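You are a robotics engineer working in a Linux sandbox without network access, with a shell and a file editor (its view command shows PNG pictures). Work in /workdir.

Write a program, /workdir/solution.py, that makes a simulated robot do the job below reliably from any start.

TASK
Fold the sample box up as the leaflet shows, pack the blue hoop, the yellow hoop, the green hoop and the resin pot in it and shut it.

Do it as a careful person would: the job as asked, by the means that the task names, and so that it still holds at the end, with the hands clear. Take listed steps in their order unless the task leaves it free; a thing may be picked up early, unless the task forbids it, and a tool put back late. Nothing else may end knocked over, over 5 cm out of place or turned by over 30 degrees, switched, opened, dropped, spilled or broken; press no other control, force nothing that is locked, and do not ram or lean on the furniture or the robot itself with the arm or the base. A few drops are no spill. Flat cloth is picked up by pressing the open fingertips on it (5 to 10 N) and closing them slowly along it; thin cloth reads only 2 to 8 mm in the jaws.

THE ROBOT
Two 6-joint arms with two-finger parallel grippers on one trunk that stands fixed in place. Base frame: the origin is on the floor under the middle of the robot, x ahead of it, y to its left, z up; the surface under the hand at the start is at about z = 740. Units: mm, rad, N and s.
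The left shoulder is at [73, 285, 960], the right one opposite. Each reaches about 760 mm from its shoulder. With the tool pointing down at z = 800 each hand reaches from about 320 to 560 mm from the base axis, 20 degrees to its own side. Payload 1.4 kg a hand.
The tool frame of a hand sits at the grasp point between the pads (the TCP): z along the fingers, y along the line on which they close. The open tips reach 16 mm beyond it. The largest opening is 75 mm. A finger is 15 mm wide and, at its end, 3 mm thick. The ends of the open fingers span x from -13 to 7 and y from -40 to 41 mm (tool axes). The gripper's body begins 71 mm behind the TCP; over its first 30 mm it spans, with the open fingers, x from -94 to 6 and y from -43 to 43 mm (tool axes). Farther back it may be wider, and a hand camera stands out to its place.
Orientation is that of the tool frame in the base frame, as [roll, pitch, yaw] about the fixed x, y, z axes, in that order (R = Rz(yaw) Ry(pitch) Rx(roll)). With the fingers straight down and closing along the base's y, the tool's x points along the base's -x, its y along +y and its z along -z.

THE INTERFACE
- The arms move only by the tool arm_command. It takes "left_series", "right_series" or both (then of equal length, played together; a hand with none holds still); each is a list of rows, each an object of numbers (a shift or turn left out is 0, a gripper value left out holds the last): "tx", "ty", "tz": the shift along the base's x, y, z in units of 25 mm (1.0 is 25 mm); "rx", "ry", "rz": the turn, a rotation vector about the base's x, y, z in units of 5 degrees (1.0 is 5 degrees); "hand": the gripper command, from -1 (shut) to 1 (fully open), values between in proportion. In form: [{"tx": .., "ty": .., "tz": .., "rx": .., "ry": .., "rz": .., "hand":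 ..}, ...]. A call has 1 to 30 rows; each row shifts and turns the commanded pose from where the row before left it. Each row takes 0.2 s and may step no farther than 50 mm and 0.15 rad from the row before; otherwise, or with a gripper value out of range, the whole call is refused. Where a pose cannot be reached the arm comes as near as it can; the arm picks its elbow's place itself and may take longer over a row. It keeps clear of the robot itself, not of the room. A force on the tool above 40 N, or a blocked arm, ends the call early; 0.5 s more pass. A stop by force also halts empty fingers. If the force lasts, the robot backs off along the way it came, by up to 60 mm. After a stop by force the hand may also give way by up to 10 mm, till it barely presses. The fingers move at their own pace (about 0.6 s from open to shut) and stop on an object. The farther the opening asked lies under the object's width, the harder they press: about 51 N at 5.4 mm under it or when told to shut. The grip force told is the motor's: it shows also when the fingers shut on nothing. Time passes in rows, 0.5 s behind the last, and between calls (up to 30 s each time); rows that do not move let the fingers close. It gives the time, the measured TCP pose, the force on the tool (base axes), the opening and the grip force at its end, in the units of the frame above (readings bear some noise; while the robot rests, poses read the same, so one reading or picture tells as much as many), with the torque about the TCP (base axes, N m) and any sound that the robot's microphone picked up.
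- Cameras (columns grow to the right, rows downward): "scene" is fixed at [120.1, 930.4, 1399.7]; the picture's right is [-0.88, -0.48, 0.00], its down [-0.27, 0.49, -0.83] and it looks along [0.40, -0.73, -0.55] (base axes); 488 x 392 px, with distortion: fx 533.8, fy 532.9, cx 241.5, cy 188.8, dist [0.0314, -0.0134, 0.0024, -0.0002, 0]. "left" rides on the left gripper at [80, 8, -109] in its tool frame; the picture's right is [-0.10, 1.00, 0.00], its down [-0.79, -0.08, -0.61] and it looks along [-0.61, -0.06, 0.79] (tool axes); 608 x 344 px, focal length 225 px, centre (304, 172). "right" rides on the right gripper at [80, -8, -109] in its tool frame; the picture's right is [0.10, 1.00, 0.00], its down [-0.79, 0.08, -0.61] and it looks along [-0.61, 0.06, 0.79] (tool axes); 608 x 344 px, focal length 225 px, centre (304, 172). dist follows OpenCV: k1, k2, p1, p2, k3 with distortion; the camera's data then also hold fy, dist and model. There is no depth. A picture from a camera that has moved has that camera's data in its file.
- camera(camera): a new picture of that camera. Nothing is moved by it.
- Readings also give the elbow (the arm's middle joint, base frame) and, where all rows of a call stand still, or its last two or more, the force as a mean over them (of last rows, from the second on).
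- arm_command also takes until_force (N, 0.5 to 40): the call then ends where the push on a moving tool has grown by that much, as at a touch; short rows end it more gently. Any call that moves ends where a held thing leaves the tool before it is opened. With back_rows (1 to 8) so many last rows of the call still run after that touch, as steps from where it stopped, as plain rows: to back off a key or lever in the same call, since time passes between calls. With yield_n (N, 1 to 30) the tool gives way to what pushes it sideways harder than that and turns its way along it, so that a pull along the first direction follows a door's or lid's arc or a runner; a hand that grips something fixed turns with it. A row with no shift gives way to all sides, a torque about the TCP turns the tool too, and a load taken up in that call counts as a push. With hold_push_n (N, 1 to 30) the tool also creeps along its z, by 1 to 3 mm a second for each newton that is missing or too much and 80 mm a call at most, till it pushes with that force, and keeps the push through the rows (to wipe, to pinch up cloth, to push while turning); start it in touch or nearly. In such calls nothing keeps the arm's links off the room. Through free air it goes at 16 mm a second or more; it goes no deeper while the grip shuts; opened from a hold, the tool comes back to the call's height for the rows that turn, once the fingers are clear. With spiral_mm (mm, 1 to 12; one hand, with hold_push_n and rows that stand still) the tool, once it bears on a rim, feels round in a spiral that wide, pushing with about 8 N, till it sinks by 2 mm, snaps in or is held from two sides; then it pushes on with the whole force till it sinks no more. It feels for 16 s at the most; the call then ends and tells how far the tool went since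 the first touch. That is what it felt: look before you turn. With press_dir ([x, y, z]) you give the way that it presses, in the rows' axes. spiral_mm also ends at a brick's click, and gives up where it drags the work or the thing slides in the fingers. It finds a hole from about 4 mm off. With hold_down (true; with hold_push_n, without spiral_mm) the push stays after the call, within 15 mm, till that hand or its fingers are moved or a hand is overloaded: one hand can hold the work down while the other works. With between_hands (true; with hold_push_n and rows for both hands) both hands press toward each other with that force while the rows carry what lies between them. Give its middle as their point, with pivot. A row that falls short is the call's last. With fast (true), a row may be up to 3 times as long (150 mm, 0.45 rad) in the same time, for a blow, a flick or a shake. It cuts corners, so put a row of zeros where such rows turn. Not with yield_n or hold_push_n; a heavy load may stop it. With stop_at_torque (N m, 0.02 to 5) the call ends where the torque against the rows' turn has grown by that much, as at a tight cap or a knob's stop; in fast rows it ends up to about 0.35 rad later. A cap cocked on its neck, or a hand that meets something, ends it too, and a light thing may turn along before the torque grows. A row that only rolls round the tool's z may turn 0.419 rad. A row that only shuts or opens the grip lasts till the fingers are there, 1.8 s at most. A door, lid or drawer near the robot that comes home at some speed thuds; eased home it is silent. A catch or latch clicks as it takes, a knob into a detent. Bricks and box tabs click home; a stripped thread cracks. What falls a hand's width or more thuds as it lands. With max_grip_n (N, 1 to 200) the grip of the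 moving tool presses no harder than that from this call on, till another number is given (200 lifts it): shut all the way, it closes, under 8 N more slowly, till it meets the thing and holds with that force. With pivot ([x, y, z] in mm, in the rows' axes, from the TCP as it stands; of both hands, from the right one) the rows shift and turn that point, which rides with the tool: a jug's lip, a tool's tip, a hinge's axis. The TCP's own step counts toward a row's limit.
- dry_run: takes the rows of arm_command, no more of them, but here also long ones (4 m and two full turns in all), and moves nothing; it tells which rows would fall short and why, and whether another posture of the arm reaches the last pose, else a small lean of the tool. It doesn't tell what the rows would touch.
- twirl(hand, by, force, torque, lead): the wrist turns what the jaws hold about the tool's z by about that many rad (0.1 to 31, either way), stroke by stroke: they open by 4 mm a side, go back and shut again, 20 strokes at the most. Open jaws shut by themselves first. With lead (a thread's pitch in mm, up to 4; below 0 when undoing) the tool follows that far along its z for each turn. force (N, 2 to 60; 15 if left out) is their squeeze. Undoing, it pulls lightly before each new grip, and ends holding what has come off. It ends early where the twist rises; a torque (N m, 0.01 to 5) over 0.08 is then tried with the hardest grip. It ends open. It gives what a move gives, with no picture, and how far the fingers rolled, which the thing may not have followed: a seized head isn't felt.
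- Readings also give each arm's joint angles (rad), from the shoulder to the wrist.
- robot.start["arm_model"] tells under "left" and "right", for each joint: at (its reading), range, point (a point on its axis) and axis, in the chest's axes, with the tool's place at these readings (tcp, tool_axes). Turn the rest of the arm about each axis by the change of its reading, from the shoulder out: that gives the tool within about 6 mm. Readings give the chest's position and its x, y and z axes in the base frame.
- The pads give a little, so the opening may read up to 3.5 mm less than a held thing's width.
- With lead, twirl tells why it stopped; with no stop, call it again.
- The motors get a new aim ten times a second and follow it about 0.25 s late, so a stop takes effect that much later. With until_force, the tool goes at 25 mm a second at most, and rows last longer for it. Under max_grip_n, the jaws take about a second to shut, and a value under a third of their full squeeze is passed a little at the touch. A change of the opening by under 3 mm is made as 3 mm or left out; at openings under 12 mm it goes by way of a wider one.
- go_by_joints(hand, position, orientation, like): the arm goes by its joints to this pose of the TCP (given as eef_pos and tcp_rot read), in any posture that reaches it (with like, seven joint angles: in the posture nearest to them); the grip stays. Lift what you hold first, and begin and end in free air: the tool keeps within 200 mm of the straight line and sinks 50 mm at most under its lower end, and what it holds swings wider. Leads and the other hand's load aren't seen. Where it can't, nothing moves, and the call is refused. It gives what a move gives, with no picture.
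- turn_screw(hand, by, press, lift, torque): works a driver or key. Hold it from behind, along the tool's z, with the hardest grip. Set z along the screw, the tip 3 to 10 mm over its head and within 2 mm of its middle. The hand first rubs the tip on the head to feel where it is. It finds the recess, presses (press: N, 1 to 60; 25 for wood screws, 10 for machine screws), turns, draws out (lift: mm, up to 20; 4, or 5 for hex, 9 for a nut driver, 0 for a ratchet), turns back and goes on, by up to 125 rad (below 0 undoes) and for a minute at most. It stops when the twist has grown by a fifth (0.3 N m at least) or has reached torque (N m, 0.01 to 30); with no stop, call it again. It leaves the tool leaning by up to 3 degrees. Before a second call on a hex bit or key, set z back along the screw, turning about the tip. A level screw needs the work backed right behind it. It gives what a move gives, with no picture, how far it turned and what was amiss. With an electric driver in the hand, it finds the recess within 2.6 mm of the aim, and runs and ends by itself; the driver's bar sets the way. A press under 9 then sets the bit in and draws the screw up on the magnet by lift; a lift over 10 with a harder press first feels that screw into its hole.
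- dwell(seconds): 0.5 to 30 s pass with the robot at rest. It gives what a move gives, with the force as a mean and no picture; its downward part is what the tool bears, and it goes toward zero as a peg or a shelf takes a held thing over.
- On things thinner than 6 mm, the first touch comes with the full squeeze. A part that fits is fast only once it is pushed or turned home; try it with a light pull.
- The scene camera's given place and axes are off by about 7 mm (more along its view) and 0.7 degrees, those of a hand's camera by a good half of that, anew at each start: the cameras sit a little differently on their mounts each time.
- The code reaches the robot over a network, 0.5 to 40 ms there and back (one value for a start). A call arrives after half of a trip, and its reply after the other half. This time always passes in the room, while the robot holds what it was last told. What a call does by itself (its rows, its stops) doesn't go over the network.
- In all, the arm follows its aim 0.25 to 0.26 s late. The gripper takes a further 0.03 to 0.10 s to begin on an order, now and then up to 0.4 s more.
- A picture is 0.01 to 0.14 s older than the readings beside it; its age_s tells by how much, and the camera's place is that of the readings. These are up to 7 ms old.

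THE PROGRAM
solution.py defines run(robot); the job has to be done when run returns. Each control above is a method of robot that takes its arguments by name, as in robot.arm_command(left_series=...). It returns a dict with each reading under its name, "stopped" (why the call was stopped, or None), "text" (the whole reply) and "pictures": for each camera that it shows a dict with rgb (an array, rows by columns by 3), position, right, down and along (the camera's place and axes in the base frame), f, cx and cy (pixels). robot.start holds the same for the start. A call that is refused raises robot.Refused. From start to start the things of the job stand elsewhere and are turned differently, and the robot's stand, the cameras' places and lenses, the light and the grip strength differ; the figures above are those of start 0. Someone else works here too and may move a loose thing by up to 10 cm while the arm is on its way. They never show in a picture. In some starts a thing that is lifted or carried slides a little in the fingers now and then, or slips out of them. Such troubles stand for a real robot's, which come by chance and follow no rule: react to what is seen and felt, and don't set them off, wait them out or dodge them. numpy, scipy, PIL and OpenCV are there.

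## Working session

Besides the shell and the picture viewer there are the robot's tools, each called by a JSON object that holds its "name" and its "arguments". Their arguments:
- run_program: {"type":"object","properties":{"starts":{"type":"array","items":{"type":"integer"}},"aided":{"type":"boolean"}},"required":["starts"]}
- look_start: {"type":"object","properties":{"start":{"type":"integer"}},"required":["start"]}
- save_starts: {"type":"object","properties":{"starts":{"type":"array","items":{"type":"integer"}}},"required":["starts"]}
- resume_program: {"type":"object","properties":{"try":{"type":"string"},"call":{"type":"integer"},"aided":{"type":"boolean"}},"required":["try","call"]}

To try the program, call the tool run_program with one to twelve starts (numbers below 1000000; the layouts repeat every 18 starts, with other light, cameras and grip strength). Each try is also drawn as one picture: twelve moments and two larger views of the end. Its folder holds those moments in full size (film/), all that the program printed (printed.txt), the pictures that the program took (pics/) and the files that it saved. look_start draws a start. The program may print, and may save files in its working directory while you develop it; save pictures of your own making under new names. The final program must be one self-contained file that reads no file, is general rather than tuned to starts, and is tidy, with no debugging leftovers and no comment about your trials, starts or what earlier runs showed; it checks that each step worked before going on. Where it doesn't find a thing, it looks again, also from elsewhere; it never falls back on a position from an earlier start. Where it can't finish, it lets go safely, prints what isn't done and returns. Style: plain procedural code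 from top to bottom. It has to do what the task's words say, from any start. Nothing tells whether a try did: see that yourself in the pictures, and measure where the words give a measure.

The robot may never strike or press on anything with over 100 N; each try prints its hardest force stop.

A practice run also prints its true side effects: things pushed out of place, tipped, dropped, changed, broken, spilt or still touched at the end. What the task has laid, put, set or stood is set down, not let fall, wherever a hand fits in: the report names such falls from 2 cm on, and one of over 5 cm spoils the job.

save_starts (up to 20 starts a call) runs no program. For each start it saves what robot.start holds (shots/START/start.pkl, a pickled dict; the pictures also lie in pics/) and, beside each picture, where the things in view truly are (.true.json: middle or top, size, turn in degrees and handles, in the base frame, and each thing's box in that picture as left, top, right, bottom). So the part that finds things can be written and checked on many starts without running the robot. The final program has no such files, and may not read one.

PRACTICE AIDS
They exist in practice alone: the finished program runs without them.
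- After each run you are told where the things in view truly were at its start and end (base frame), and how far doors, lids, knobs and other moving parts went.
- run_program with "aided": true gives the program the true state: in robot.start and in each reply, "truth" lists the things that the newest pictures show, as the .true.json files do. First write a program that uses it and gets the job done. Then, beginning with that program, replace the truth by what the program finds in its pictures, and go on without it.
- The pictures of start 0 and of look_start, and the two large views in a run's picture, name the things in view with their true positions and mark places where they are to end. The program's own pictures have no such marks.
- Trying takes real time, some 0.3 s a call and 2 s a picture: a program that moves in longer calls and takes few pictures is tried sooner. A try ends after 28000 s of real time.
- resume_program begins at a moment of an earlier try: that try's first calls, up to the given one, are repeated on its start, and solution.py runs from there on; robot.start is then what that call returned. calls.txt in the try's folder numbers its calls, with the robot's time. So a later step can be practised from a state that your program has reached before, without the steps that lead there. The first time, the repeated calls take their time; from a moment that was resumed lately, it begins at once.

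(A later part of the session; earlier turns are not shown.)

{"name": "run_program", "arguments": {"starts": [0,1,2,3,4,7,8,9,10,11,13,14], "aided": true}}

```text
start 0: the program ran to its end; ended at 1251 s after 856 calls; force stops 1, the hardest at 41 N; side effects: sample box is still touched; sample box left front ear is still touched; sample box right front ear is still touched; sample box right back ear is still touched; picture: runs/096_start0/film.png
truly, at the start (base frame, mm): sample box middle [375.0, 17.0, 741.0], turned -80.0 degrees; blue hoop middle [428.0, -212.0, 758.0], turned 169.0 degrees; sample box inside top [377.0, 17.0, 743.0], turned -80.0 degrees; yellow hoop middle [350.0, -197.0, 758.0], turned 169.0 degrees; green hoop middle [413.0, -295.0, 758.0], turned 169.0 degrees; resin pot middle [334.0, -280.0, 759.0], turned 169.0 degrees; sample box front wall middle [283.0, 1.0, 741.0], turned to -0.0 degrees (shut 90.0, open 0.0); sample box wall top middle [256.0, -3.0, 741.0], turned to -0.0 degrees (shut 90.0, open 0.0); sample box inner wall middle [230.0, -8.0, 741.0], turned to -0.0 degrees (shut 90.0, open 0.0); sample box left front ear middle [263.0, 110.0, 741.0], turned to -0.0 degrees (shut 90.0, open 0.0); sample box right front ear middle [300.0, -108.0, 741.0], turned to -0.0 degrees (shut 90.0, open 0.0); sample board middle [381.0, -246.0, 744.0], turned 169.0 degrees; sample box left side middle [357.0, 126.0, 741.0], turned to 0.0 degrees (shut 90.0, open 0.0); sample box right side middle [394.0, -92.0, 741.0], turned to 0.0 degrees (shut 90.0, open 0.0); sample box back wall middle [467.0, 33.0, 741.0], turned to -0.0 degrees (shut 90.0, open 0.0); sample box left back ear middle [448.0, 141.0, 741.0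], turned to 0.0 degrees (shut 90.0, open 0.0)
truly, at the end (base frame, mm): sample box middle [429.0, 76.0, 741.0], turned -107.0 degrees; sample box inside top [430.0, 76.0, 743.0], turned -107.0 degrees; yellow hoop middle [350.0, -199.0, 758.0], turned 169.0 degrees; green hoop middle [413.0, -296.0, 758.0], turned 169.0 degrees; resin pot middle [334.0, -281.0, 759.0], turned 169.0 degrees; sample box left front ear middle [388.0, 155.0, 772.0], turned to 98.0 degrees (shut 90.0, open 0.0); sample box back wall middle [518.0, 49.0, 741.0], turned to 0.0 degrees (shut 90.0, open 0.0); sample box right back ear middle [482.0, -7.0, 769.0], turned to 69.7 degrees (shut 90.0, open 0.0); sample box left side middle [455.0, 165.0, 765.0], turned to 75.4 degrees (shut 90.0, open 0.0); sample box inner wall middle [343.0, 101.0, 746.0], turned to 53.1 degrees (shut 90.0, open 0.0); sample box left back ear middle [512.0, 120.0, 771.0], turned to 85.8 degrees (shut 90.0, open 0.0); sample box front wall middle [339.0, 103.0, 741.0], turned to -0.0 degrees (shut 90.0, open 0.0); sample box wall top middle [319.0, 109.0, 744.0], turned to 129.7 degrees (shut 90.0, open 0.0); sample box right side middle [403.0, -10.0, 765.0], turned to 82.4 degrees (shut 90.0, open 0.0); sample box right front ear middle [348.0, 37.0, 769.0], turned to 89.1 degrees (shut 90.0, open 0.0); sample box lid middle [602.0, 24.0, 741.0], turned to -0.0 degrees (shut 90.0, open 0.0)
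truly, parts that move: sample box front wall turns from 90 (shut) to 0 (open) degrees: -0 at the start, -0.1 to 91.1 on the way, -0 at the end; sample box wall top turns from 90 (shut) to 0 (open) degrees: -0 at the start, -0 to 139.3 on the way, 129.7 at the end; sample box inner wall turns from 90 (shut) to 0 (open) degrees: -0 at the start, -7.9 to 109.5 on the way, 53.1 at the end; sample box left front ear turns from 90 (shut) to 0 (open) degrees: -0 at the start, -35.2 to 168.2 on the way, 98 at the end; sample box right front ear turns from 90 (shut) to 0 (open) degrees: -0 at the start, -47.8 to 167.8 on the way, 89.1 at the end; sample box left side turns from 90 (shut) to 0 (open) degrees: 0 at the start, 0 to 150 on the way, 75.4 at the end; sample box right side turns from 90 (shut) to 0 (open) degrees: 0 at the start, 0 to 153.3 on the way, 82.4 at the end; sample box back wall turns from 90 (shut) to 0 (open) degrees: -0 at the start, -0.8 to 1.4 on the way, 0 at the end
FAILED roll_front_wall the arm was held up (stopped in row 1 (left hand): the force on the tool passed its limit at 41 N (the readings are from after the stop); the commanded pose is now the measured one)

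start 1: the program ran to its end; ended at 1297 s after 717 calls; force stops 1, the hardest at 40 N; side effects: none; picture: runs/096_start1/film.png
truly, at the start (base frame, mm): sample box middle [420.0, 187.0, 741.0], turned -96.0 degrees; blue hoop middle [488.0, -95.0, 758.0], turned -114.0 degrees; sample box inside top [422.0, 187.0, 743.0], turned -96.0 degrees; yellow hoop middle [455.0, -168.0, 758.0], turned -114.0 degrees; green hoop middle [564.0, -130.0, 758.0], turned -114.0 degrees; resin pot middle [531.0, -202.0, 759.0], turned -114.0 degrees; sample box wall top middle [300.0, 200.0, 741.0], turned to -0.0 degrees (shut 90.0, open 0.0); sample box right front ear middle [314.0, 87.0, 741.0], turned to -0.0 degrees (shut 90.0, open 0.0); sample box front wall middle [327.0, 197.0, 741.0], turned to -0.0 degrees (shut 90.0, open 0.0); sample box inner wall middle [273.0, 203.0, 741.0], turned to -0.0 degrees (shut 90.0, open 0.0); sample box right side middle [408.0, 77.0, 741.0], turned to 0.0 degrees (shut 90.0, open 0.0); sample box left front ear middle [337.0, 307.0, 741.0], turned to -0.0 degrees (shut 90.0, open 0.0); sample box left side middle [431.0, 297.0, 741.0], turned to 0.0 degrees (shut 90.0, open 0.0); sample box right back ear middle [500.0, 68.0, 741.0], turned to 0.0 degrees (shut 90.0, open 0.0); sample box back wall middle [513.0, 178.0, 741.0], turned to -0.0 degrees (shut 90.0, open 0.0); sample box left back ear middle [524.0, 288.0, 741.0], turned to 0.0 degrees (shut 90.0, open 0.0)
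truly, at the end (base frame, mm): sample box back wall middle [347.0, 99.0, 766.0], turned to 87.4 degrees (shut 90.0, open 0.0); sample board middle [495.0, -179.0, 744.0], turned -118.0 degrees; sample box wall top middle [351.0, -38.0, 790.0], turned to 80.5 degrees (shut 90.0, open 0.0); sample box lid middle [349.0, 35.0, 790.0], turned to 92.3 degrees (shut 90.0, open 0.0); sample box front wall middle [351.0, -41.0, 766.0], turned to 89.5 degrees (shut 90.0, open 0.0); sample box inner wall middle [351.0, -34.0, 767.0], turned to 98.6 degrees (shut 90.0, open 0.0); sample box lid flap middle [351.0, -29.0, 771.0], turned to 87.3 degrees (shut 90.0, open 0.0); sample box left lid wing middle [268.0, 30.0, 772.0], turned to 94.2 degrees (shut 90.0, open 0.0); sample box left side middle [262.0, 25.0, 766.0], turned to 89.2 degrees (shut 90.0, open 0.0); sample box right side middle [436.0, 31.0, 766.0], turned to 89.3 degrees (shut 90.0, open 0.0)
truly, parts that move: sample box wall top turns from 90 (shut) to 0 (open) degrees: -0 at the start, -0 to 88.3 on the way, 80.5 at the end; sample box right front ear turns from 90 (shut) to 0 (open) degrees: -0 at the start, -36.2 to 170.8 on the way, 89.6 at the end; sample box front wall turns from 90 (shut) to 0 (open) degrees: -0 at the start, -0.7 to 90.8 on the way, 89.5 at the end; sample box inner wall turns from 90 (shut) to 0 (open) degrees: -0 at the start, -0.9 to 108.1 on the way, 98.6 at the end; sample box right side turns from 90 (shut) to 0 (open) degrees: 0 at the start, 0 to 152.6 on the way, 89.3 at the end; sample box left front ear turns from 90 (shut) to 0 (open) degrees: -0 at the start, -77.6 to 166.9 on the way, 89.6 at the end; sample box left side turns from 90 (shut) to 0 (open) degrees: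 0 at the start, 0 to 161.2 on the way, 89.2 at the end; sample box right back ear turns from 90 (shut) to 0 (open) degrees: 0 at the start, -45 to 168.2 on the way, 89.4 at the end
ALL DONE

start 2: the program ran to its end; ended at 383 s after 281 calls; force stops 0; side effects: none; picture: runs/096_start2/film.png
truly, at the start (base frame, mm): sample box middle [311.0, 146.0, 741.0], turned -92.0 degrees; blue hoop middle [232.0, -150.0, 758.0], turned -1.0 degrees; sample box inside top [312.0, 146.0, 743.0], turned -92.0 degrees; yellow hoop middle [312.0, -151.0, 758.0], turned -1.0 degrees; green hoop middle [233.0, -66.0, 758.0], turned -1.0 degrees; resin pot middle [313.0, -67.0, 759.0], turned -1.0 degrees; sample box right side middle [307.0, 35.0, 741.0], turned to 0.0 degrees (shut 90.0, open 0.0); sample box back wall middle [404.0, 143.0, 741.0], turned to -0.0 degrees (shut 90.0, open 0.0); sample board middle [272.0, -108.0, 744.0], turned -1.0 degrees; sample box front wall middle [217.0, 149.0, 741.0], turned to -0.0 degrees (shut 90.0, open 0.0); sample box right back ear middle [400.0, 33.0, 741.0], turned to 0.0 degrees (shut 90.0, open 0.0); sample box right front ear middle [212.0, 39.0, 741.0], turned to -0.0 degrees (shut 90.0, open 0.0); sample box wall top middle [190.0, 150.0, 741.0], turned to -0.0 degrees (shut 90.0, open 0.0); sample box left side middle [314.0, 257.0, 741.0], turned to 0.0 degrees (shut 90.0, open 0.0); sample box inner wall middle [163.0, 151.0, 741.0], turned to 0.0 degrees (shut 90.0, open 0.0); sample box left back ear middle [407.0, 253.0, 741.0], turned to 0.0 degrees (shut 90.0, open 0.0)
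truly, at the end (base frame, mm): sample box middle [305.0, 105.0, 742.0], turned -91.0 degrees; blue hoop middle [231.0, -154.0, 758.0], turned -1.0 degrees; sample box inside top [306.0, 105.0, 743.0], turned -91.0 degrees; yellow hoop middle [311.0, -155.0, 758.0], turned -1.0 degrees; green hoop middle [232.0, -70.0, 758.0], turned -1.0 degrees; resin pot middle [312.0, -71.0, 759.0], turned -1.0 degrees; sample box right side middle [303.0, -6.0, 742.0], turned to 0.1 degrees (shut 90.0, open 0.0); sample box right back ear middle [395.0, -7.0, 742.0], turned to 0.0 degrees (shut 90.0, open 0.0); sample box right front ear middle [208.0, -4.0, 742.0], turned to 0.0 degrees (shut 90.0, open 0.0); sample board middle [272.0, -115.0, 744.0], turned -1.0 degrees; sample box back wall middle [398.0, 103.0, 742.0], turned to -0.0 degrees (shut 90.0, open 0.0); sample box front wall middle [211.0, 107.0, 742.0], turned to 0.1 degrees (shut 90.0, open 0.0); sample box wall top middle [184.0, 107.0, 742.0], turned to -0.0 degrees (shut 90.0, open 0.0); sample box right lid wing middle [487.0, 2.0, 742.0], turned to 0.0 degrees (shut 90.0, open 0.0); sample box inner wall middle [157.0, 108.0, 742.0], turned to -0.0 degrees (shut 90.0, open 0.0); sample box left side middle [306.0, 203.0, 763.0], turned to 62.4 degrees (shut 90.0, open 0.0)
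truly, parts that move: sample box right side turns from 90 (shut) to 0 (open) degrees: 0 at the start, 0 to 0.1 on the way, 0.1 at the end; sample box back wall turns from 90 (shut) to 0 (open) degrees: -0 at the start, -0 to -0 on the way, -0 at the end; sample box front wall turns from 90 (shut) to 0 (open) degrees: -0 at the start, -0 to 0.1 on the way, 0.1 at the end; sample box right back ear turns from 90 (shut) to 0 (open) degrees: 0 at the start, 0 to 0 on the way, 0 at the end; sample box right front ear turns from 90 (shut) to 0 (open) degrees: -0 at the start, -0 to -0 on the way, 0 at the end; sample box wall top turns from 90 (shut) to 0 (open) degrees: -0 at the start, -0 to -0 on the way, -0 at the end; sample box left side turns from 90 (shut) to 0 (open) degrees: 0 at the start, 0 to 121.9 on the way, 62.4 at the end; sample box inner wall turns from 90 (shut) to 0 (open) degrees: 0 at the start, 0 to 0 on the way, -0 at the end
FAILED raise_sides the right side does not stay up

start 3: the program ran to its end; ended at 1330 s after 754 calls; force stops 0; side effects: sb goods was pushed out of place; picture: runs/096_start3/film.png
truly, at the start (base frame, mm): sample box middle [456.0, 174.0, 741.0], turned -77.0 degrees; blue hoop middle [422.0, -115.0, 758.0], turned -64.0 degrees; sample box inside top [458.0, 174.0, 743.0], turned -77.0 degrees; yellow hoop middle [457.0, -187.0, 758.0], turned -64.0 degrees; green hoop middle [498.0, -78.0, 758.0], turned -64.0 degrees; resin pot middle [533.0, -150.0, 759.0], turned -64.0 degrees; sample box inner wall middle [312.0, 141.0, 741.0], turned to -0.0 degrees (shut 90.0, open 0.0); sample box wall top middle [339.0, 147.0, 741.0], turned to -0.0 degrees (shut 90.0, open 0.0); sample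 board middle [477.0, -133.0, 744.0], turned -64.0 degrees; sample box front wall middle [365.0, 153.0, 741.0], turned to -0.0 degrees (shut 90.0, open 0.0); sample box left front ear middle [339.0, 260.0, 741.0], turned to -0.0 degrees (shut 90.0, open 0.0); sample box right front ear middle [388.0, 45.0, 741.0], turned to -0.0 degrees (shut 90.0, open 0.0); sample box left side middle [432.0, 282.0, 741.0], turned to 0.0 degrees (shut 90.0, open 0.0); sample box right side middle [481.0, 66.0, 741.0], turned to 0.0 degrees (shut 90.0, open 0.0); sample box back wall middle [547.0, 195.0, 741.0], turned to -0.0 degrees (shut 90.0, open 0.0); sample box left back ear middle [522.0, 302.0, 741.0], turned to 0.0 degrees (shut 90.0, open 0.0)
truly, at the end (base frame, mm): sample box middle [377.0, -215.0, 753.0], turned 3.0 degrees; blue hoop middle [313.0, -170.0, 757.0], turned -180.0 degrees; sample box inside top [377.0, -213.0, 755.0], turned 3.0 degrees; yellow hoop middle [432.0, -199.0, 763.0], turned -7.0 degrees; green hoop middle [348.0, -161.0, 755.0], turned -43.0 degrees; resin pot middle [420.0, -163.0, 757.0], turned 19.0 degrees; sample box wall top middle [380.0, -272.0, 812.0], turned to 83.9 degrees (shut 90.0, open 0.0); sample box front wall middle [380.0, -279.0, 789.0], turned to 89.4 degrees (shut 90.0, open 0.0); sample box inner wall middle [380.0, -272.0, 789.0], turned to 95.2 degrees (shut 90.0, open 0.0); sample box left side middle [290.0, -215.0, 777.0], turned to 89.5 degrees (shut 90.0, open 0.0); sample box lid flap middle [365.0, 23.0, 821.0], turned to 51.6 degrees (shut 90.0, open 0.0); sample box right lid wing middle [450.0, -42.0, 797.0], turned to 90.8 degrees (shut 90.0, open 0.0); sample box left lid wing middle [289.0, -49.0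, 797.0], turned to 96.0 degrees (shut 90.0, open 0.0); sample box lid middle [369.0, -42.0, 779.0], turned to 4.0 degrees (shut 90.0, open 0.0); sample box left back ear middle [314.0, -147.0, 765.0], turned to 83.8 degrees (shut 90.0, open 0.0); sample box right back ear middle [434.0, -141.0, 766.0], turned to 83.4 degrees (shut 90.0, open 0.0)
truly, parts that move: sample box inner wall turns from 90 (shut) to 0 (open) degrees: -0 at the start, -0.3 to 121 on the way, 95.2 at the end; sample box wall top turns from 90 (shut) to 0 (open) degrees: -0 at the start, -0 to 83.9 on the way, 83.9 at the end; sample box front wall turns from 90 (shut) to 0 (open) degrees: -0 at the start, -5.6 to 91.6 on the way, 89.4 at the end; sample box left front ear turns from 90 (shut) to 0 (open) degrees: -0 at the start, -40.8 to 171.1 on the way, 89.6 at the end; sample box right front ear turns from 90 (shut) to 0 (open) degrees: -0 at the start, -44.6 to 168.5 on the way, 89.6 at the end; sample box left side turns from 90 (shut) to 0 (open) degrees: 0 at the start, 0 to 151.3 on the way, 89.5 at the end; sample box right side turns from 90 (shut) to 0 (open) degrees: 0 at the start, 0 to 152.4 on the way, 89 at the end; sample box back wall turns from 90 (shut) to 0 (open) degrees: -0 at the start, -0.8 to 90.5 on the way, 27.1 at the end
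FAILED shut_lid the box was lost from sight

start 4: the program ran to its end; ended at 1289 s after 711 calls; force stops 0; side effects: none; picture: runs/096_start4/film.png
truly, at the start (base frame, mm): sample box middle [332.0, 39.0, 741.0], turned -95.0 degrees; blue hoop middle [453.0, -250.0, 758.0], turned 150.0 degrees; sample box inside top [333.0, 38.0, 743.0], turned -95.0 degrees; yellow hoop middle [384.0, -210.0, 758.0], turned 150.0 degrees; green hoop middle [411.0, -323.0, 758.0], turned 150.0 degrees; resin pot middle [342.0, -282.0, 759.0], turned 150.0 degrees; sample box front wall middle [239.0, 47.0, 741.0], turned to -0.0 degrees (shut 90.0, open 0.0); sample box wall top middle [211.0, 50.0, 741.0], turned to -0.0 degrees (shut 90.0, open 0.0); sample box right front ear middle [227.0, -63.0, 741.0], turned to -0.0 degrees (shut 90.0, open 0.0); sample box right side middle [321.0, -72.0, 741.0], turned to 0.0 degrees (shut 90.0, open 0.0); sample board middle [398.0, -266.0, 744.0], turned 150.0 degrees; sample box inner wall middle [185.0, 52.0, 741.0], turned to 0.0 degrees (shut 90.0, open 0.0); sample box left front ear middle [247.0, 157.0, 741.0], turned to -0.0 degrees (shut 90.0, open 0.0); sample box back wall middle [424.0, 30.0, 741.0], turned to -0.0 degrees (shut 90.0, open 0.0); sample box left side middle [342.0, 149.0, 741.0], turned to 0.0 degrees (shut 90.0, open 0.0); sample box right back ear middle [414.0, -80.0, 741.0], turned to 0.0 degrees (shut 90.0, open 0.0)
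truly, at the end (base frame, mm): sample board middle [398.0, -266.0, 744.0], turned 150.0 degrees; sample box wall top middle [364.0, -82.0, 790.0], turned to 82.8 degrees (shut 90.0, open 0.0); sample box front wall middle [364.0, -85.0, 766.0], turned to 89.4 degrees (shut 90.0, open 0.0); sample box inner wall middle [363.0, -78.0, 767.0], turned to 96.3 degrees (shut 90.0, open 0.0); sample box lid flap middle [363.0, -74.0, 768.0], turned to 86.1 degrees (shut 90.0, open 0.0); sample box back wall middle [359.0, 54.0, 766.0], turned to 87.4 degrees (shut 90.0, open 0.0); sample box left side middle [275.0, -19.0, 766.0], turned to 89.4 degrees (shut 90.0, open 0.0); sample box left lid wing middle [281.0, -14.0, 770.0], turned to 94.6 degrees (shut 90.0, open 0.0); sample box lid middle [361.0, -9.0, 788.0], turned to 93.6 degrees (shut 90.0, open 0.0); sample box leaflet middle [630.0, 429.0, 873.0], turned -86.0 degrees; sample box right side middle [448.0, -13.0, 766.0], turned to 90.2 degrees (shut 90.0, open 0.0)
truly, parts that move: sample box front wall turns from 90 (shut) to 0 (open) degrees: -0 at the start, -0.1 to 91.1 on the way, 89.4 at the end; sample box wall top turns from 90 (shut) to 0 (open) degrees: -0 at the start, -0 to 82.9 on the way, 82.8 at the end; sample box right front ear turns from 90 (shut) to 0 (open) degrees: -0 at the start, -54 to 170.9 on the way, 89.6 at the end; sample box right side turns from 90 (shut) to 0 (open) degrees: 0 at the start, 0 to 154.9 on the way, 90.2 at the end; sample box inner wall turns from 90 (shut) to 0 (open) degrees: 0 at the start, -0.1 to 117.3 on the way, 96.3 at the end; sample box left front ear turns from 90 (shut) to 0 (open) degrees: -0 at the start, -42.9 to 169.5 on the way, 89.6 at the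 end; sample box back wall turns from 90 (shut) to 0 (open) degrees: -0 at the start, -0.8 to 90.5 on the way, 87.4 at the end; sample box left side turns from 90 (shut) to 0 (open) degrees: 0 at the start, 0 to 151.9 on the way, 89.4 at the end
ALL DONE

start 7: the program ran to its end; ended at 1659 s after 891 calls; force stops 3, the hardest at 49 N; side effects: none; picture: runs/096_start7/film.png
truly, at the start (base frame, mm): sample box middle [411.0, 194.0, 741.0], turned -75.0 degrees; blue hoop middle [457.0, -110.0, 758.0], turned -172.0 degrees; sample box inside top [412.0, 195.0, 743.0], turned -75.0 degrees; yellow hoop middle [377.0, -122.0, 758.0], turned -172.0 degrees; green hoop middle [469.0, -194.0, 758.0], turned -172.0 degrees; resin pot middle [389.0, -205.0, 759.0], turned -172.0 degrees; sample board middle [423.0, -158.0, 744.0], turned -172.0 degrees; sample box wall top middle [294.0, 164.0, 741.0], turned to -0.0 degrees (shut 90.0, open 0.0); sample box front wall middle [321.0, 171.0, 741.0], turned to -0.0 degrees (shut 90.0, open 0.0); sample box inner wall middle [268.0, 157.0, 741.0], turned to -0.0 degrees (shut 90.0, open 0.0); sample box right front ear middle [347.0, 63.0, 741.0], turned to -0.0 degrees (shut 90.0, open 0.0); sample box right side middle [439.0, 87.0, 741.0], turned to 0.0 degrees (shut 90.0, open 0.0); sample box left front ear middle [291.0, 277.0, 741.0], turned to -0.0 degrees (shut 90.0, open 0.0); sample box left side middle [382.0, 301.0, 741.0], turned to 0.0 degrees (shut 90.0, open 0.0); sample box back wall middle [501.0, 218.0, 741.0], turned to -0.0 degrees (shut 90.0, open 0.0); sample box right back ear middle [529.0, 111.0, 741.0], turned to 0.0 degrees (shut 90.0, open 0.0)
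truly, at the end (base frame, mm): sample box middle [341.0, 32.0, 741.0], turned -10.0 degrees; blue hoop middle [301.0, 60.0, 753.0], turned 93.0 degrees; sample box inside top [341.0, 34.0, 743.0], turned -10.0 degrees; yellow hoop middle [396.0, 30.0, 753.0], turned 17.0 degrees; green hoop middle [322.0, 88.0, 753.0], turned 11.0 degrees; resin pot middle [386.0, 65.0, 754.0], turned -119.0 degrees; sample box lid flap middle [387.0, 286.0, 784.0], turned to 18.2 degrees (shut 90.0, open 0.0); sample box lid middle [373.0, 209.0, 759.0], turned to 9.4 degrees (shut 90.0, open 0.0); sample box left lid wing middle [293.0, 222.0, 778.0], turned to 91.7 degrees (shut 90.0, open 0.0); sample box right lid wing middle [452.0, 193.0, 778.0], turned to 93.9 degrees (shut 90.0, open 0.0); sample box back wall middle [358.0, 124.0, 743.0], turned to 3.8 degrees (shut 90.0, open 0.0); sample box left back ear middle [294.0, 109.0, 766.0], turned to 86.8 degrees (shut 90.0, open 0.0); sample box right back ear middle [412.0, 87.0, 766.0], turned to 87.6 degrees (shut 90.0, open 0.0); sample board middle [425.0, -163.0, 744.0], turned -174.0 degrees; sample box left side middle [256.0, 48.0, 766.0], turned to 89.3 degrees (shut 90.0, open 0.0); sample box right side middle [426.0, 16.0, 766.0], turned to 88.9 degrees (shut 90.0, open 0.0)
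truly, parts that move: sample box wall top turns from 90 (shut) to 0 (open) degrees: -0 at the start, -0 to 86 on the way, 84.8 at the end; sample box front wall turns from 90 (shut) to 0 (open) degrees: -0 at the start, -0.5 to 91 on the way, 89.4 at the end; sample box inner wall turns from 90 (shut) to 0 (open) degrees: -0 at the start, -0.5 to 110.3 on the way, 94.4 at the end; sample box right front ear turns from 90 (shut) to 0 (open) degrees: -0 at the start, -34.9 to 170.3 on the way, 89.6 at the end; sample box right side turns from 90 (shut) to 0 (open) degrees: 0 at the start, 0 to 151.4 on the way, 88.9 at the end; sample box left front ear turns from 90 (shut) to 0 (open) degrees: -0 at the start, -46.5 to 170.2 on the way, 89.6 at the end; sample box left side turns from 90 (shut) to 0 (open) degrees: 0 at the start, 0 to 153 on the way, 89.3 at the end; sample box back wall turns from 90 (shut) to 0 (open) degrees: -0 at the start, -0.7 to 9.6 on the way, 3.8 at the end
FAILED shut_lid the arm was held up (stopped in row 24 (left hand): the force on the tool passed its limit at 40 N (the readings are from after the stop); the commanded pose is now the measured one)

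start 8: the program ran to its end; ended at 506 s after 266 calls; force stops 0; side effects: none; picture: runs/096_start8/film.png
truly, at the start (base frame, mm): sample box middle [473.0, 239.0, 741.0], turned -90.0 degrees; blue hoop middle [511.0, -202.0, 758.0], turned 17.0 degrees; sample box inside top [475.0, 239.0, 743.0], turned -90.0 degrees; yellow hoop middle [587.0, -178.0, 758.0], turned 17.0 degrees; green hoop middle [486.0, -122.0, 758.0], turned 17.0 degrees; resin pot middle [562.0, -98.0, 759.0], turned 17.0 degrees; sample box inner wall middle [325.0, 238.0, 741.0], turned to 0.0 degrees (shut 90.0, open 0.0); sample box wall top middle [352.0, 238.0, 741.0], turned to -0.0 degrees (shut 90.0, open 0.0); sample box right front ear middle [378.0, 128.0, 741.0], turned to -0.0 degrees (shut 90.0, open 0.0); sample box front wall middle [380.0, 238.0, 741.0], turned to -0.0 degrees (shut 90.0, open 0.0); sample box right side middle [473.0, 128.0, 741.0], turned to 0.0 degrees (shut 90.0, open 0.0); sample box left front ear middle [378.0, 349.0, 741.0], turned to -0.0 degrees (shut 90.0, open 0.0); sample box left side middle [472.0, 349.0, 741.0], turned to 0.0 degrees (shut 90.0, open 0.0); sample box right back ear middle [566.0, 128.0, 741.0], turned to 0.0 degrees (shut 90.0, open 0.0); sample box back wall middle [566.0, 239.0, 741.0], turned to -0.0 degrees (shut 90.0, open 0.0); sample box left back ear middle [565.0, 349.0, 741.0], turned to 0.0 degrees (shut 90.0, open 0.0)
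truly, at the end (base frame, mm): sample box middle [411.0, 140.0, 742.0], turned -98.0 degrees; blue hoop middle [511.0, -202.0, 758.0], turned 17.0 degrees; sample box inside top [413.0, 140.0, 743.0], turned -98.0 degrees; yellow hoop middle [587.0, -178.0, 758.0], turned 17.0 degrees; green hoop middle [486.0, -122.0, 758.0], turned 17.0 degrees; resin pot middle [562.0, -98.0, 759.0], turned 17.0 degrees; sample box right back ear middle [483.0, 24.0, 764.0], turned to -37.2 degrees (shut 90.0, open 0.0); sample box right side middle [399.0, 52.0, 766.0], turned to 84.3 degrees (shut 90.0, open 0.0); sample box right lid wing middle [579.0, 15.0, 742.0], turned to 0.0 degrees (shut 90.0, open 0.0); sample box back wall middle [504.0, 127.0, 741.0], turned to -0.0 degrees (shut 90.0, open 0.0); sample box lid middle [591.0, 115.0, 742.0], turned to 0.0 degrees (shut 90.0, open 0.0); sample box left back ear middle [486.0, 193.0, 768.0], turned to 87.1 degrees (shut 90.0, open 0.0); sample board middle [536.0, -150.0, 744.0], turned 17.0 degrees; sample box right front ear middle [308.0, 48.0, 764.0], turned to -37.1 degrees (shut 90.0, open 0.0); sample box lid flap middle [673.0, 103.0, 742.0], turned to 0.0 degrees (shut 90.0, open 0.0); sample box left side middle [424.0, 229.0, 766.0], turned to 84.1 degrees (shut 90.0, open 0.0)
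truly, parts that move: sample box inner wall turns from 90 (shut) to 0 (open) degrees: 0 at the start, 0 to 0 on the way, -0 at the end; sample box wall top turns from 90 (shut) to 0 (open) degrees: -0 at the start, -0 to 0.3 on the way, 0.2 at the end; sample box right front ear turns from 90 (shut) to 0 (open) degrees: -0 at the start, -37.2 to -0 on the way, -37.1 at the end; sample box front wall turns from 90 (shut) to 0 (open) degrees: -0 at the start, -0.1 to 0.2 on the way, 0 at the end; sample box right side turns from 90 (shut) to 0 (open) degrees: 0 at the start, 0 to 159.1 on the way, 84.3 at the end; sample box left front ear turns from 90 (shut) to 0 (open) degrees: -0 at the start, -44.7 to 169.4 on the way, 87.9 at the end; sample box left side turns from 90 (shut) to 0 (open) degrees: 0 at the start, 0 to 152.4 on the way, 84.1 at the end; sample box right back ear turns from 90 (shut) to 0 (open) degrees: 0 at the start, -68.4 to 0 on the way, -37.2 at the end
FAILED fold_ears the arm was held up (out of reach)

start 9: the program ran to its end; ended at 1230 s after 678 calls; force stops 0; side effects: none; picture: runs/096_start9/film.png
truly, at the start (base frame, mm): sample box middle [417.0, 118.0, 741.0], turned -96.0 degrees; blue hoop middle [447.0, -202.0, 758.0], turned 12.0 degrees; sample box inside top [418.0, 118.0, 743.0], turned -96.0 degrees; yellow hoop middle [526.0, -185.0, 758.0], turned 12.0 degrees; green hoop middle [430.0, -120.0, 758.0], turned 12.0 degrees; resin pot middle [508.0, -103.0, 759.0], turned 12.0 degrees; sample box front wall middle [324.0, 128.0, 741.0], turned to -0.0 degrees (shut 90.0, open 0.0); sample box wall top middle [297.0, 131.0, 741.0], turned to -0.0 degrees (shut 90.0, open 0.0); sample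 box inner wall middle [270.0, 134.0, 741.0], turned to -0.0 degrees (shut 90.0, open 0.0); sample box right front ear middle [310.0, 18.0, 741.0], turned to -0.0 degrees (shut 90.0, open 0.0); sample box right side middle [405.0, 8.0, 741.0], turned to 0.0 degrees (shut 90.0, open 0.0); sample box left front ear middle [334.0, 238.0, 741.0], turned to -0.0 degrees (shut 90.0, open 0.0); sample box left side middle [429.0, 228.0, 741.0], turned to 0.0 degrees (shut 90.0, open 0.0); sample box back wall middle [509.0, 108.0, 741.0], turned to -0.0 degrees (shut 90.0, open 0.0); sample box right back ear middle [497.0, -2.0, 741.0], turned to 0.0 degrees (shut 90.0, open 0.0); sample box left back ear middle [521.0, 217.0, 741.0], turned to 0.0 degrees (shut 90.0, open 0.0)
truly, at the end (base frame, mm): sample box inside top [343.0, 3.0, 743.0], turned 6.0 degrees; sample box wall top middle [349.0, -65.0, 790.0], turned to 81.3 degrees (shut 90.0, open 0.0); sample board middle [474.0, -157.0, 744.0], turned 13.0 degrees; sample box front wall middle [350.0, -68.0, 766.0], turned to 89.5 degrees (shut 90.0, open 0.0); sample box inner wall middle [349.0, -61.0, 767.0], turned to 97.8 degrees (shut 90.0, open 0.0); sample box back wall middle [336.0, 71.0, 766.0], turned to 87.6 degrees (shut 90.0, open 0.0); sample box left side middle [256.0, -8.0, 766.0], turned to 89.5 degrees (shut 90.0, open 0.0); sample box lid middle [342.0, 8.0, 788.0], turned to 94.1 degrees (shut 90.0, open 0.0); sample box left lid wing middle [262.0, -3.0, 770.0], turned to 94.4 degrees (shut 90.0, open 0.0); sample box right side middle [429.0, 10.0, 766.0], turned to 89.5 degrees (shut 90.0, open 0.0)
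truly, parts that move: sample box front wall turns from 90 (shut) to 0 (open) degrees: -0 at the start, -1.2 to 92.1 on the way, 89.5 at the end; sample box wall top turns from 90 (shut) to 0 (open) degrees: -0 at the start, -0 to 81.4 on the way, 81.3 at the end; sample box inner wall turns from 90 (shut) to 0 (open) degrees: -0 at the start, -0 to 122.8 on the way, 97.8 at the end; sample box right front ear turns from 90 (shut) to 0 (open) degrees: -0 at the start, -34.5 to 168.9 on the way, 89.6 at the end; sample box right side turns from 90 (shut) to 0 (open) degrees: 0 at the start, 0 to 149.4 on the way, 89.5 at the end; sample box left front ear turns from 90 (shut) to 0 (open) degrees: -0 at the start, -57.2 to 170.1 on the way, 89.6 at the end; sample box left side turns from 90 (shut) to 0 (open) degrees: 0 at the start, 0 to 155.8 on the way, 89.5 at the end; sample box back wall turns from 90 (shut) to 0 (open) degrees: -0 at the start, -0.6 to 90.5 on the way, 87.6 at the end
ALL DONE

start 10: the program ran to its end; ended at 1309 s after 738 calls; force stops 0; side effects: none; picture: runs/096_start10/film.png
truly, at the start (base frame, mm): sample box middle [343.0, 108.0, 741.0], turned -93.0 degrees; blue hoop middle [388.0, -216.0, 758.0], turned 99.0 degrees; sample box inside top [345.0, 107.0, 743.0], turned -93.0 degrees; yellow hoop middle [375.0, -137.0, 758.0], turned 99.0 degrees; green hoop middle [305.0, -229.0, 758.0], turned 99.0 degrees; resin pot middle [292.0, -150.0, 759.0], turned 99.0 degrees; sample box right front ear middle [242.0, 3.0, 741.0], turned to -0.0 degrees (shut 90.0, open 0.0); sample box front wall middle [250.0, 113.0, 741.0], turned to -0.0 degrees (shut 90.0, open 0.0); sample box right side middle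 [337.0, -3.0, 741.0], turned to 0.0 degrees (shut 90.0, open 0.0); sample box wall top middle [223.0, 114.0, 741.0], turned to -0.0 degrees (shut 90.0, open 0.0); sample box inner wall middle [196.0, 116.0, 741.0], turned to 0.0 degrees (shut 90.0, open 0.0); sample board middle [340.0, -183.0, 744.0], turned 99.0 degrees; sample box right back ear middle [429.0, -8.0, 741.0], turned to 0.0 degrees (shut 90.0, open 0.0); sample box back wall middle [436.0, 102.0, 741.0], turned to -0.0 degrees (shut 90.0, open 0.0); sample box left front ear middle [255.0, 223.0, 741.0], turned to -0.0 degrees (shut 90.0, open 0.0); sample box left side middle [349.0, 218.0, 741.0], turned to 0.0 degrees (shut 90.0, open 0.0)
truly, at the end (base frame, mm): sample board middle [340.0, -183.0, 744.0], turned 99.0 degrees; sample box wall top middle [363.0, -75.0, 790.0], turned to 82.1 degrees (shut 90.0, open 0.0); sample box front wall middle [363.0, -78.0, 766.0], turned to 89.4 degrees (shut 90.0, open 0.0); sample box inner wall middle [363.0, -71.0, 767.0], turned to 97.0 degrees (shut 90.0, open 0.0); sample box back wall middle [358.0, 61.0, 766.0], turned to 87.5 degrees (shut 90.0, open 0.0); sample box left side middle [274.0, -13.0, 766.0], turned to 89.8 degrees (shut 90.0, open 0.0); sample box lid middle [360.0, -2.0, 787.0], turned to 94.7 degrees (shut 90.0, open 0.0); sample box left lid wing middle [279.0, -8.0, 769.0], turned to 93.4 degrees (shut 90.0, open 0.0); sample box right side middle [447.0, -6.0, 766.0], turned to 89.6 degrees (shut 90.0, open 0.0); sample box leaflet middle [612.0, 532.0, 873.0], turned -90.0 degrees
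truly, parts that move: sample box right front ear turns from 90 (shut) to 0 (open) degrees: -0 at the start, -39.9 to 170.7 on the way, 89.6 at the end; sample box front wall turns from 90 (shut) to 0 (open) degrees: -0 at the start, -2.7 to 91.1 on the way, 89.4 at the end; sample box right side turns from 90 (shut) to 0 (open) degrees: 0 at the start, 0 to 151.1 on the way, 89.6 at the end; sample box wall top turns from 90 (shut) to 0 (open) degrees: -0 at the start, -0 to 82.2 on the way, 82.1 at the end; sample box inner wall turns from 90 (shut) to 0 (open) degrees: 0 at the start, -1 to 121.9 on the way, 97 at the end; sample box right back ear turns from 90 (shut) to 0 (open) degrees: 0 at the start, -39.8 to 168.1 on the way, 89.4 at the end; sample box back wall turns from 90 (shut) to 0 (open) degrees: -0 at the start, -0.6 to 90.5 on the way, 87.5 at the end; sample box left front ear turns from 90 (shut) to 0 (open) degrees: -0 at the start, -74.5 to 170.8 on the way, 89.6 at the end
ALL DONE

start 11: the program ran to its end; ended at 1306 s after 723 calls; force stops 0; side effects: sb goods was pushed out of place; picture: runs/096_start11/film.png
truly, at the start (base frame, mm): sample box middle [323.0, 63.0, 741.0], turned -76.0 degrees; blue hoop middle [315.0, -189.0, 758.0], turned -160.0 degrees; sample box inside top [325.0, 63.0, 743.0], turned -76.0 degrees; yellow hoop middle [239.0, -217.0, 758.0], turned -160.0 degrees; green hoop middle [344.0, -268.0, 758.0], turned -160.0 degrees; resin pot middle [268.0, -296.0, 759.0], turned -160.0 degrees; sample box right front ear middle [258.0, -68.0, 741.0], turned to -0.0 degrees (shut 90.0, open 0.0); sample box front wall middle [233.0, 40.0, 741.0], turned to -0.0 degrees (shut 90.0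, open 0.0); sample box wall top middle [206.0, 33.0, 741.0], turned to -0.0 degrees (shut 90.0, open 0.0); sample box right side middle [350.0, -44.0, 741.0], turned to 0.0 degrees (shut 90.0, open 0.0); sample box inner wall middle [180.0, 27.0, 741.0], turned to -0.0 degrees (shut 90.0, open 0.0); sample board middle [292.0, -243.0, 744.0], turned -160.0 degrees; sample box right back ear middle [440.0, -21.0, 741.0], turned to 0.0 degrees (shut 90.0, open 0.0); sample box left front ear middle [204.0, 147.0, 741.0], turned to -0.0 degrees (shut 90.0, open 0.0); sample box back wall middle [414.0, 86.0, 741.0], turned to -0.0 degrees (shut 90.0, open 0.0); sample box left side middle [296.0, 170.0, 741.0], turned to 0.0 degrees (shut 90.0, open 0.0)
truly, at the end (base frame, mm): sample box middle [360.0, -249.0, 741.0], turned -4.0 degrees; blue hoop middle [313.0, -245.0, 753.0], turned 176.0 degrees; sample box inside top [361.0, -247.0, 743.0], turned -4.0 degrees; yellow hoop middle [411.0, -252.0, 753.0], turned -86.0 degrees; green hoop middle [333.0, -211.0, 753.0], turned 27.0 degrees; resin pot middle [402.0, -214.0, 754.0], turned -180.0 degrees; sample box lid flap middle [376.0, -29.0, 852.0], turned to 54.2 degrees (shut 90.0, open 0.0); sample box wall top middle [356.0, -314.0, 790.0], turned to 81.4 degrees (shut 90.0, open 0.0); sample box inner wall middle [356.0, -311.0, 767.0], turned to 97.6 degrees (shut 90.0, open 0.0); sample box front wall middle [356.0, -318.0, 766.0], turned to 89.5 degrees (shut 90.0, open 0.0); sample box left side middle [274.0, -243.0, 766.0], turned to 88.9 degrees (shut 90.0, open 0.0); sample box lid middle [372.0, -83.0, 798.0], turned to 5.6 degrees (shut 90.0, open 0.0); sample box right lid wing middle [453.0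, -96.0, 815.0], turned to 91.6 degrees (shut 90.0, open 0.0); sample box left lid wing middle [290.0, -85.0, 815.0], turned to 92.2 degrees (shut 90.0, open 0.0); sample board middle [258.0, -398.0, 744.0], turned 176.0 degrees; sample box left back ear middle [305.0, -178.0, 766.0], turned to 88.9 degrees (shut 90.0, open 0.0)
truly, parts that move: sample box right front ear turns from 90 (shut) to 0 (open) degrees: -0 at the start, -39 to 172 on the way, 89.6 at the end; sample box front wall turns from 90 (shut) to 0 (open) degrees: -0 at the start, -0.1 to 91.1 on the way, 89.5 at the end; sample box wall top turns from 90 (shut) to 0 (open) degrees: -0 at the start, -0 to 81.4 on the way, 81.4 at the end; sample box right side turns from 90 (shut) to 0 (open) degrees: 0 at the start, 0 to 150.8 on the way, 90.1 at the end; sample box inner wall turns from 90 (shut) to 0 (open) degrees: -0 at the start, -1 to 121.2 on the way, 97.6 at the end; sample box right back ear turns from 90 (shut) to 0 (open) degrees: 0 at the start, -38.9 to 169.3 on the way, 84.9 at the end; sample box left front ear turns from 90 (shut) to 0 (open) degrees: -0 at the start, -47.8 to 169.2 on the way, 89.6 at the end; sample box back wall turns from 90 (shut) to 0 (open) degrees: -0 at the start, -0.7 to 90.5 on the way, 27.2 at the end
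FAILED shut_lid the box was lost from sight

start 13: the program ran to its end; ended at 1266 s after 826 calls; force stops 1, the hardest at 49 N; side effects: sample box is still touched; sample box right back ear is still touched; picture: runs/096_start13/film.png
truly, at the start (base frame, mm): sample box middle [451.0, 137.0, 741.0], turned -83.0 degrees; blue hoop middle [343.0, -93.0, 758.0], turned -68.0 degrees; sample box inside top [453.0, 138.0, 743.0], turned -83.0 degrees; yellow hoop middle [373.0, -167.0, 758.0], turned -68.0 degrees; green hoop middle [421.0, -61.0, 758.0], turned -68.0 degrees; resin pot middle [451.0, -136.0, 759.0], turned -68.0 degrees; sample board middle [397.0, -114.0, 744.0], turned -68.0 degrees; sample box inner wall middle [305.0, 119.0, 741.0], turned to 0.0 degrees (shut 90.0, open 0.0); sample box wall top middle [331.0, 122.0, 741.0], turned to -0.0 degrees (shut 90.0, open 0.0); sample box right front ear middle [371.0, 16.0, 741.0], turned to -0.0 degrees (shut 90.0, open 0.0); sample box front wall middle [359.0, 126.0, 741.0], turned to -0.0 degrees (shut 90.0, open 0.0); sample box left front ear middle [343.0, 235.0, 741.0], turned to -0.0 degrees (shut 90.0, open 0.0); sample box right side middle [465.0, 28.0, 741.0], turned to 0.0 degrees (shut 90.0, open 0.0); sample box left side middle [437.0, 247.0, 741.0], turned to 0.0 degrees (shut 90.0, open 0.0); sample box right back ear middle [557.0, 39.0, 741.0], turned to 0.0 degrees (shut 90.0, open 0.0); sample box back wall middle [544.0, 149.0, 741.0], turned to -0.0 degrees (shut 90.0, open 0.0)
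truly, at the end (base frame, mm): sample box middle [435.0, 122.0, 741.0], turned -109.0 degrees; blue hoop middle [343.0, -100.0, 758.0], turned -71.0 degrees; sample box inside top [437.0, 121.0, 743.0], turned -109.0 degrees; yellow hoop middle [369.0, -175.0, 758.0], turned -71.0 degrees; sample box left front ear middle [394.0, 206.0, 773.0], turned to 88.4 degrees (shut 90.0, open 0.0); sample box back wall middle [524.0, 91.0, 741.0], turned to 0.0 degrees (shut 90.0, open 0.0); sample box right back ear middle [483.0, 32.0, 772.0], turned to 71.8 degrees (shut 90.0, open 0.0); sample box inner wall middle [350.0, 151.0, 749.0], turned to 55.0 degrees (shut 90.0, open 0.0); sample box left back ear middle [522.0, 164.0, 773.0], turned to 86.1 degrees (shut 90.0, open 0.0); sample box front wall middle [347.0, 152.0, 741.0], turned to -0.0 degrees (shut 90.0, open 0.0); sample box left side middle [466.0, 211.0, 764.0], turned to 72.0 degrees (shut 90.0, open 0.0); sample box wall top middle [327.0, 159.0, 745.0], turned to 120.8 degrees (shut 90.0, open 0.0); sample box right side middle [405.0, 33.0, 765.0], turned to 72.1 degrees (shut 90.0, open 0.0); sample box right front ear middle [351.0, 81.0, 773.0], turned to 89.0 degrees (shut 90.0, open 0.0); sample box lid middle [607.0, 63.0, 741.0], turned to -0.0 degrees (shut 90.0, open 0.0); sample box right lid wing middle [577.0, -33.0, 742.0], turned to 0.0 degrees (shut 90.0, open 0.0)
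truly, parts that move: sample box inner wall turns from 90 (shut) to 0 (open) degrees: 0 at the start, 0 to 69.4 on the way, 55 at the end; sample box wall top turns from 90 (shut) to 0 (open) degrees: -0 at the start, -0 to 137.7 on the way, 120.8 at the end; sample box right front ear turns from 90 (shut) to 0 (open) degrees: -0 at the start, -41.3 to 170.9 on the way, 89 at the end; sample box front wall turns from 90 (shut) to 0 (open) degrees: -0 at the start, -2.1 to 9.5 on the way, -0 at the end; sample box left front ear turns from 90 (shut) to 0 (open) degrees: -0 at the start, -46.1 to 170.2 on the way, 88.4 at the end; sample box right side turns from 90 (shut) to 0 (open) degrees: 0 at the start, 0 to 151.4 on the way, 72.1 at the end; sample box left side turns from 90 (shut) to 0 (open) degrees: 0 at the start, 0 to 152.9 on the way, 72 at the end; sample box right back ear turns from 90 (shut) to 0 (open) degrees: 0 at the start, -41.3 to 169.7 on the way, 71.8 at the end
FAILED roll_front_wall the arm was held up (out of reach)

start 14: the program ran to its end; ended at 1313 s after 720 calls; force stops 0; side effects: none; picture: runs/096_start14/film.png
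truly, at the start (base frame, mm): sample box middle [459.0, 78.0, 741.0], turned -92.0 degrees; blue hoop middle [335.0, -201.0, 758.0], turned -43.0 degrees; sample box inside top [461.0, 78.0, 743.0], turned -92.0 degrees; yellow hoop middle [394.0, -255.0, 758.0], turned -43.0 degrees; green hoop middle [392.0, -139.0, 758.0], turned -43.0 degrees; resin pot middle [451.0, -194.0, 759.0], turned -43.0 degrees; sample box wall top middle [339.0, 81.0, 741.0], turned to -0.0 degrees (shut 90.0, open 0.0); sample box inner wall middle [312.0, 82.0, 741.0], turned to 0.0 degrees (shut 90.0, open 0.0); sample box front wall middle [366.0, 81.0, 741.0], turned to -0.0 degrees (shut 90.0, open 0.0); sample board middle [393.0, -197.0, 744.0], turned -43.0 degrees; sample box right front ear middle [362.0, -30.0, 741.0], turned to -0.0 degrees (shut 90.0, open 0.0); sample box left front ear middle [368.0, 191.0, 741.0], turned to -0.0 degrees (shut 90.0, open 0.0); sample box right side middle [456.0, -33.0, 741.0], turned to 0.0 degrees (shut 90.0, open 0.0); sample box left side middle [462.0, 189.0, 741.0], turned to 0.0 degrees (shut 90.0, open 0.0); sample box back wall middle [553.0, 76.0, 741.0], turned to -0.0 degrees (shut 90.0, open 0.0); sample box right back ear middle [549.0, -35.0, 741.0], turned to 0.0 degrees (shut 90.0, open 0.0)
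truly, at the end (base frame, mm): sample box middle [361.0, -2.0, 741.0], turned 7.0 degrees; sample box inside top [361.0, -1.0, 743.0], turned 7.0 degrees; sample board middle [393.0, -197.0, 744.0], turned -43.0 degrees; sample box wall top middle [368.0, -68.0, 790.0], turned to 81.7 degrees (shut 90.0, open 0.0); sample box front wall middle [369.0, -71.0, 766.0], turned to 89.5 degrees (shut 90.0, open 0.0); sample box inner wall middle [368.0, -64.0, 767.0], turned to 97.3 degrees (shut 90.0, open 0.0); sample box lid flap middle [367.0, -60.0, 768.0], turned to 86.4 degrees (shut 90.0, open 0.0); sample box back wall middle [353.0, 67.0, 766.0], turned to 87.4 degrees (shut 90.0, open 0.0); sample box left side middle [275.0, -13.0, 766.0], turned to 89.3 degrees (shut 90.0, open 0.0); sample box left lid wing middle [280.0, -7.0, 771.0], turned to 95.2 degrees (shut 90.0, open 0.0); sample box lid middle [360.0, 5.0, 789.0], turned to 93.3 degrees (shut 90.0, open 0.0); sample box right side middle [447.0, 8.0, 766.0], turned to 89.3 degrees (shut 90.0, open 0.0)
truly, parts that move: sample box wall top turns from 90 (shut) to 0 (open) degrees: -0 at the start, -0 to 81.8 on the way, 81.7 at the end; sample box inner wall turns from 90 (shut) to 0 (open) degrees: 0 at the start, -0.1 to 120.3 on the way, 97.3 at the end; sample box front wall turns from 90 (shut) to 0 (open) degrees: -0 at the start, -0.1 to 90.9 on the way, 89.5 at the end; sample box right front ear turns from 90 (shut) to 0 (open) degrees: -0 at the start, -40.2 to 167 on the way, 89.6 at the end; sample box left front ear turns from 90 (shut) to 0 (open) degrees: -0 at the start, -52.6 to 169.8 on the way, 89.6 at the end; sample box right side turns from 90 (shut) to 0 (open) degrees: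 0 at the start, 0 to 151.1 on the way, 89.3 at the end; sample box left side turns from 90 (shut) to 0 (open) degrees: 0 at the start, 0 to 154.6 on the way, 89.3 at the end; sample box back wall turns from 90 (shut) to 0 (open) degrees: -0 at the start, -0.7 to 90.5 on the way, 87.4 at the end
ALL DONE
```

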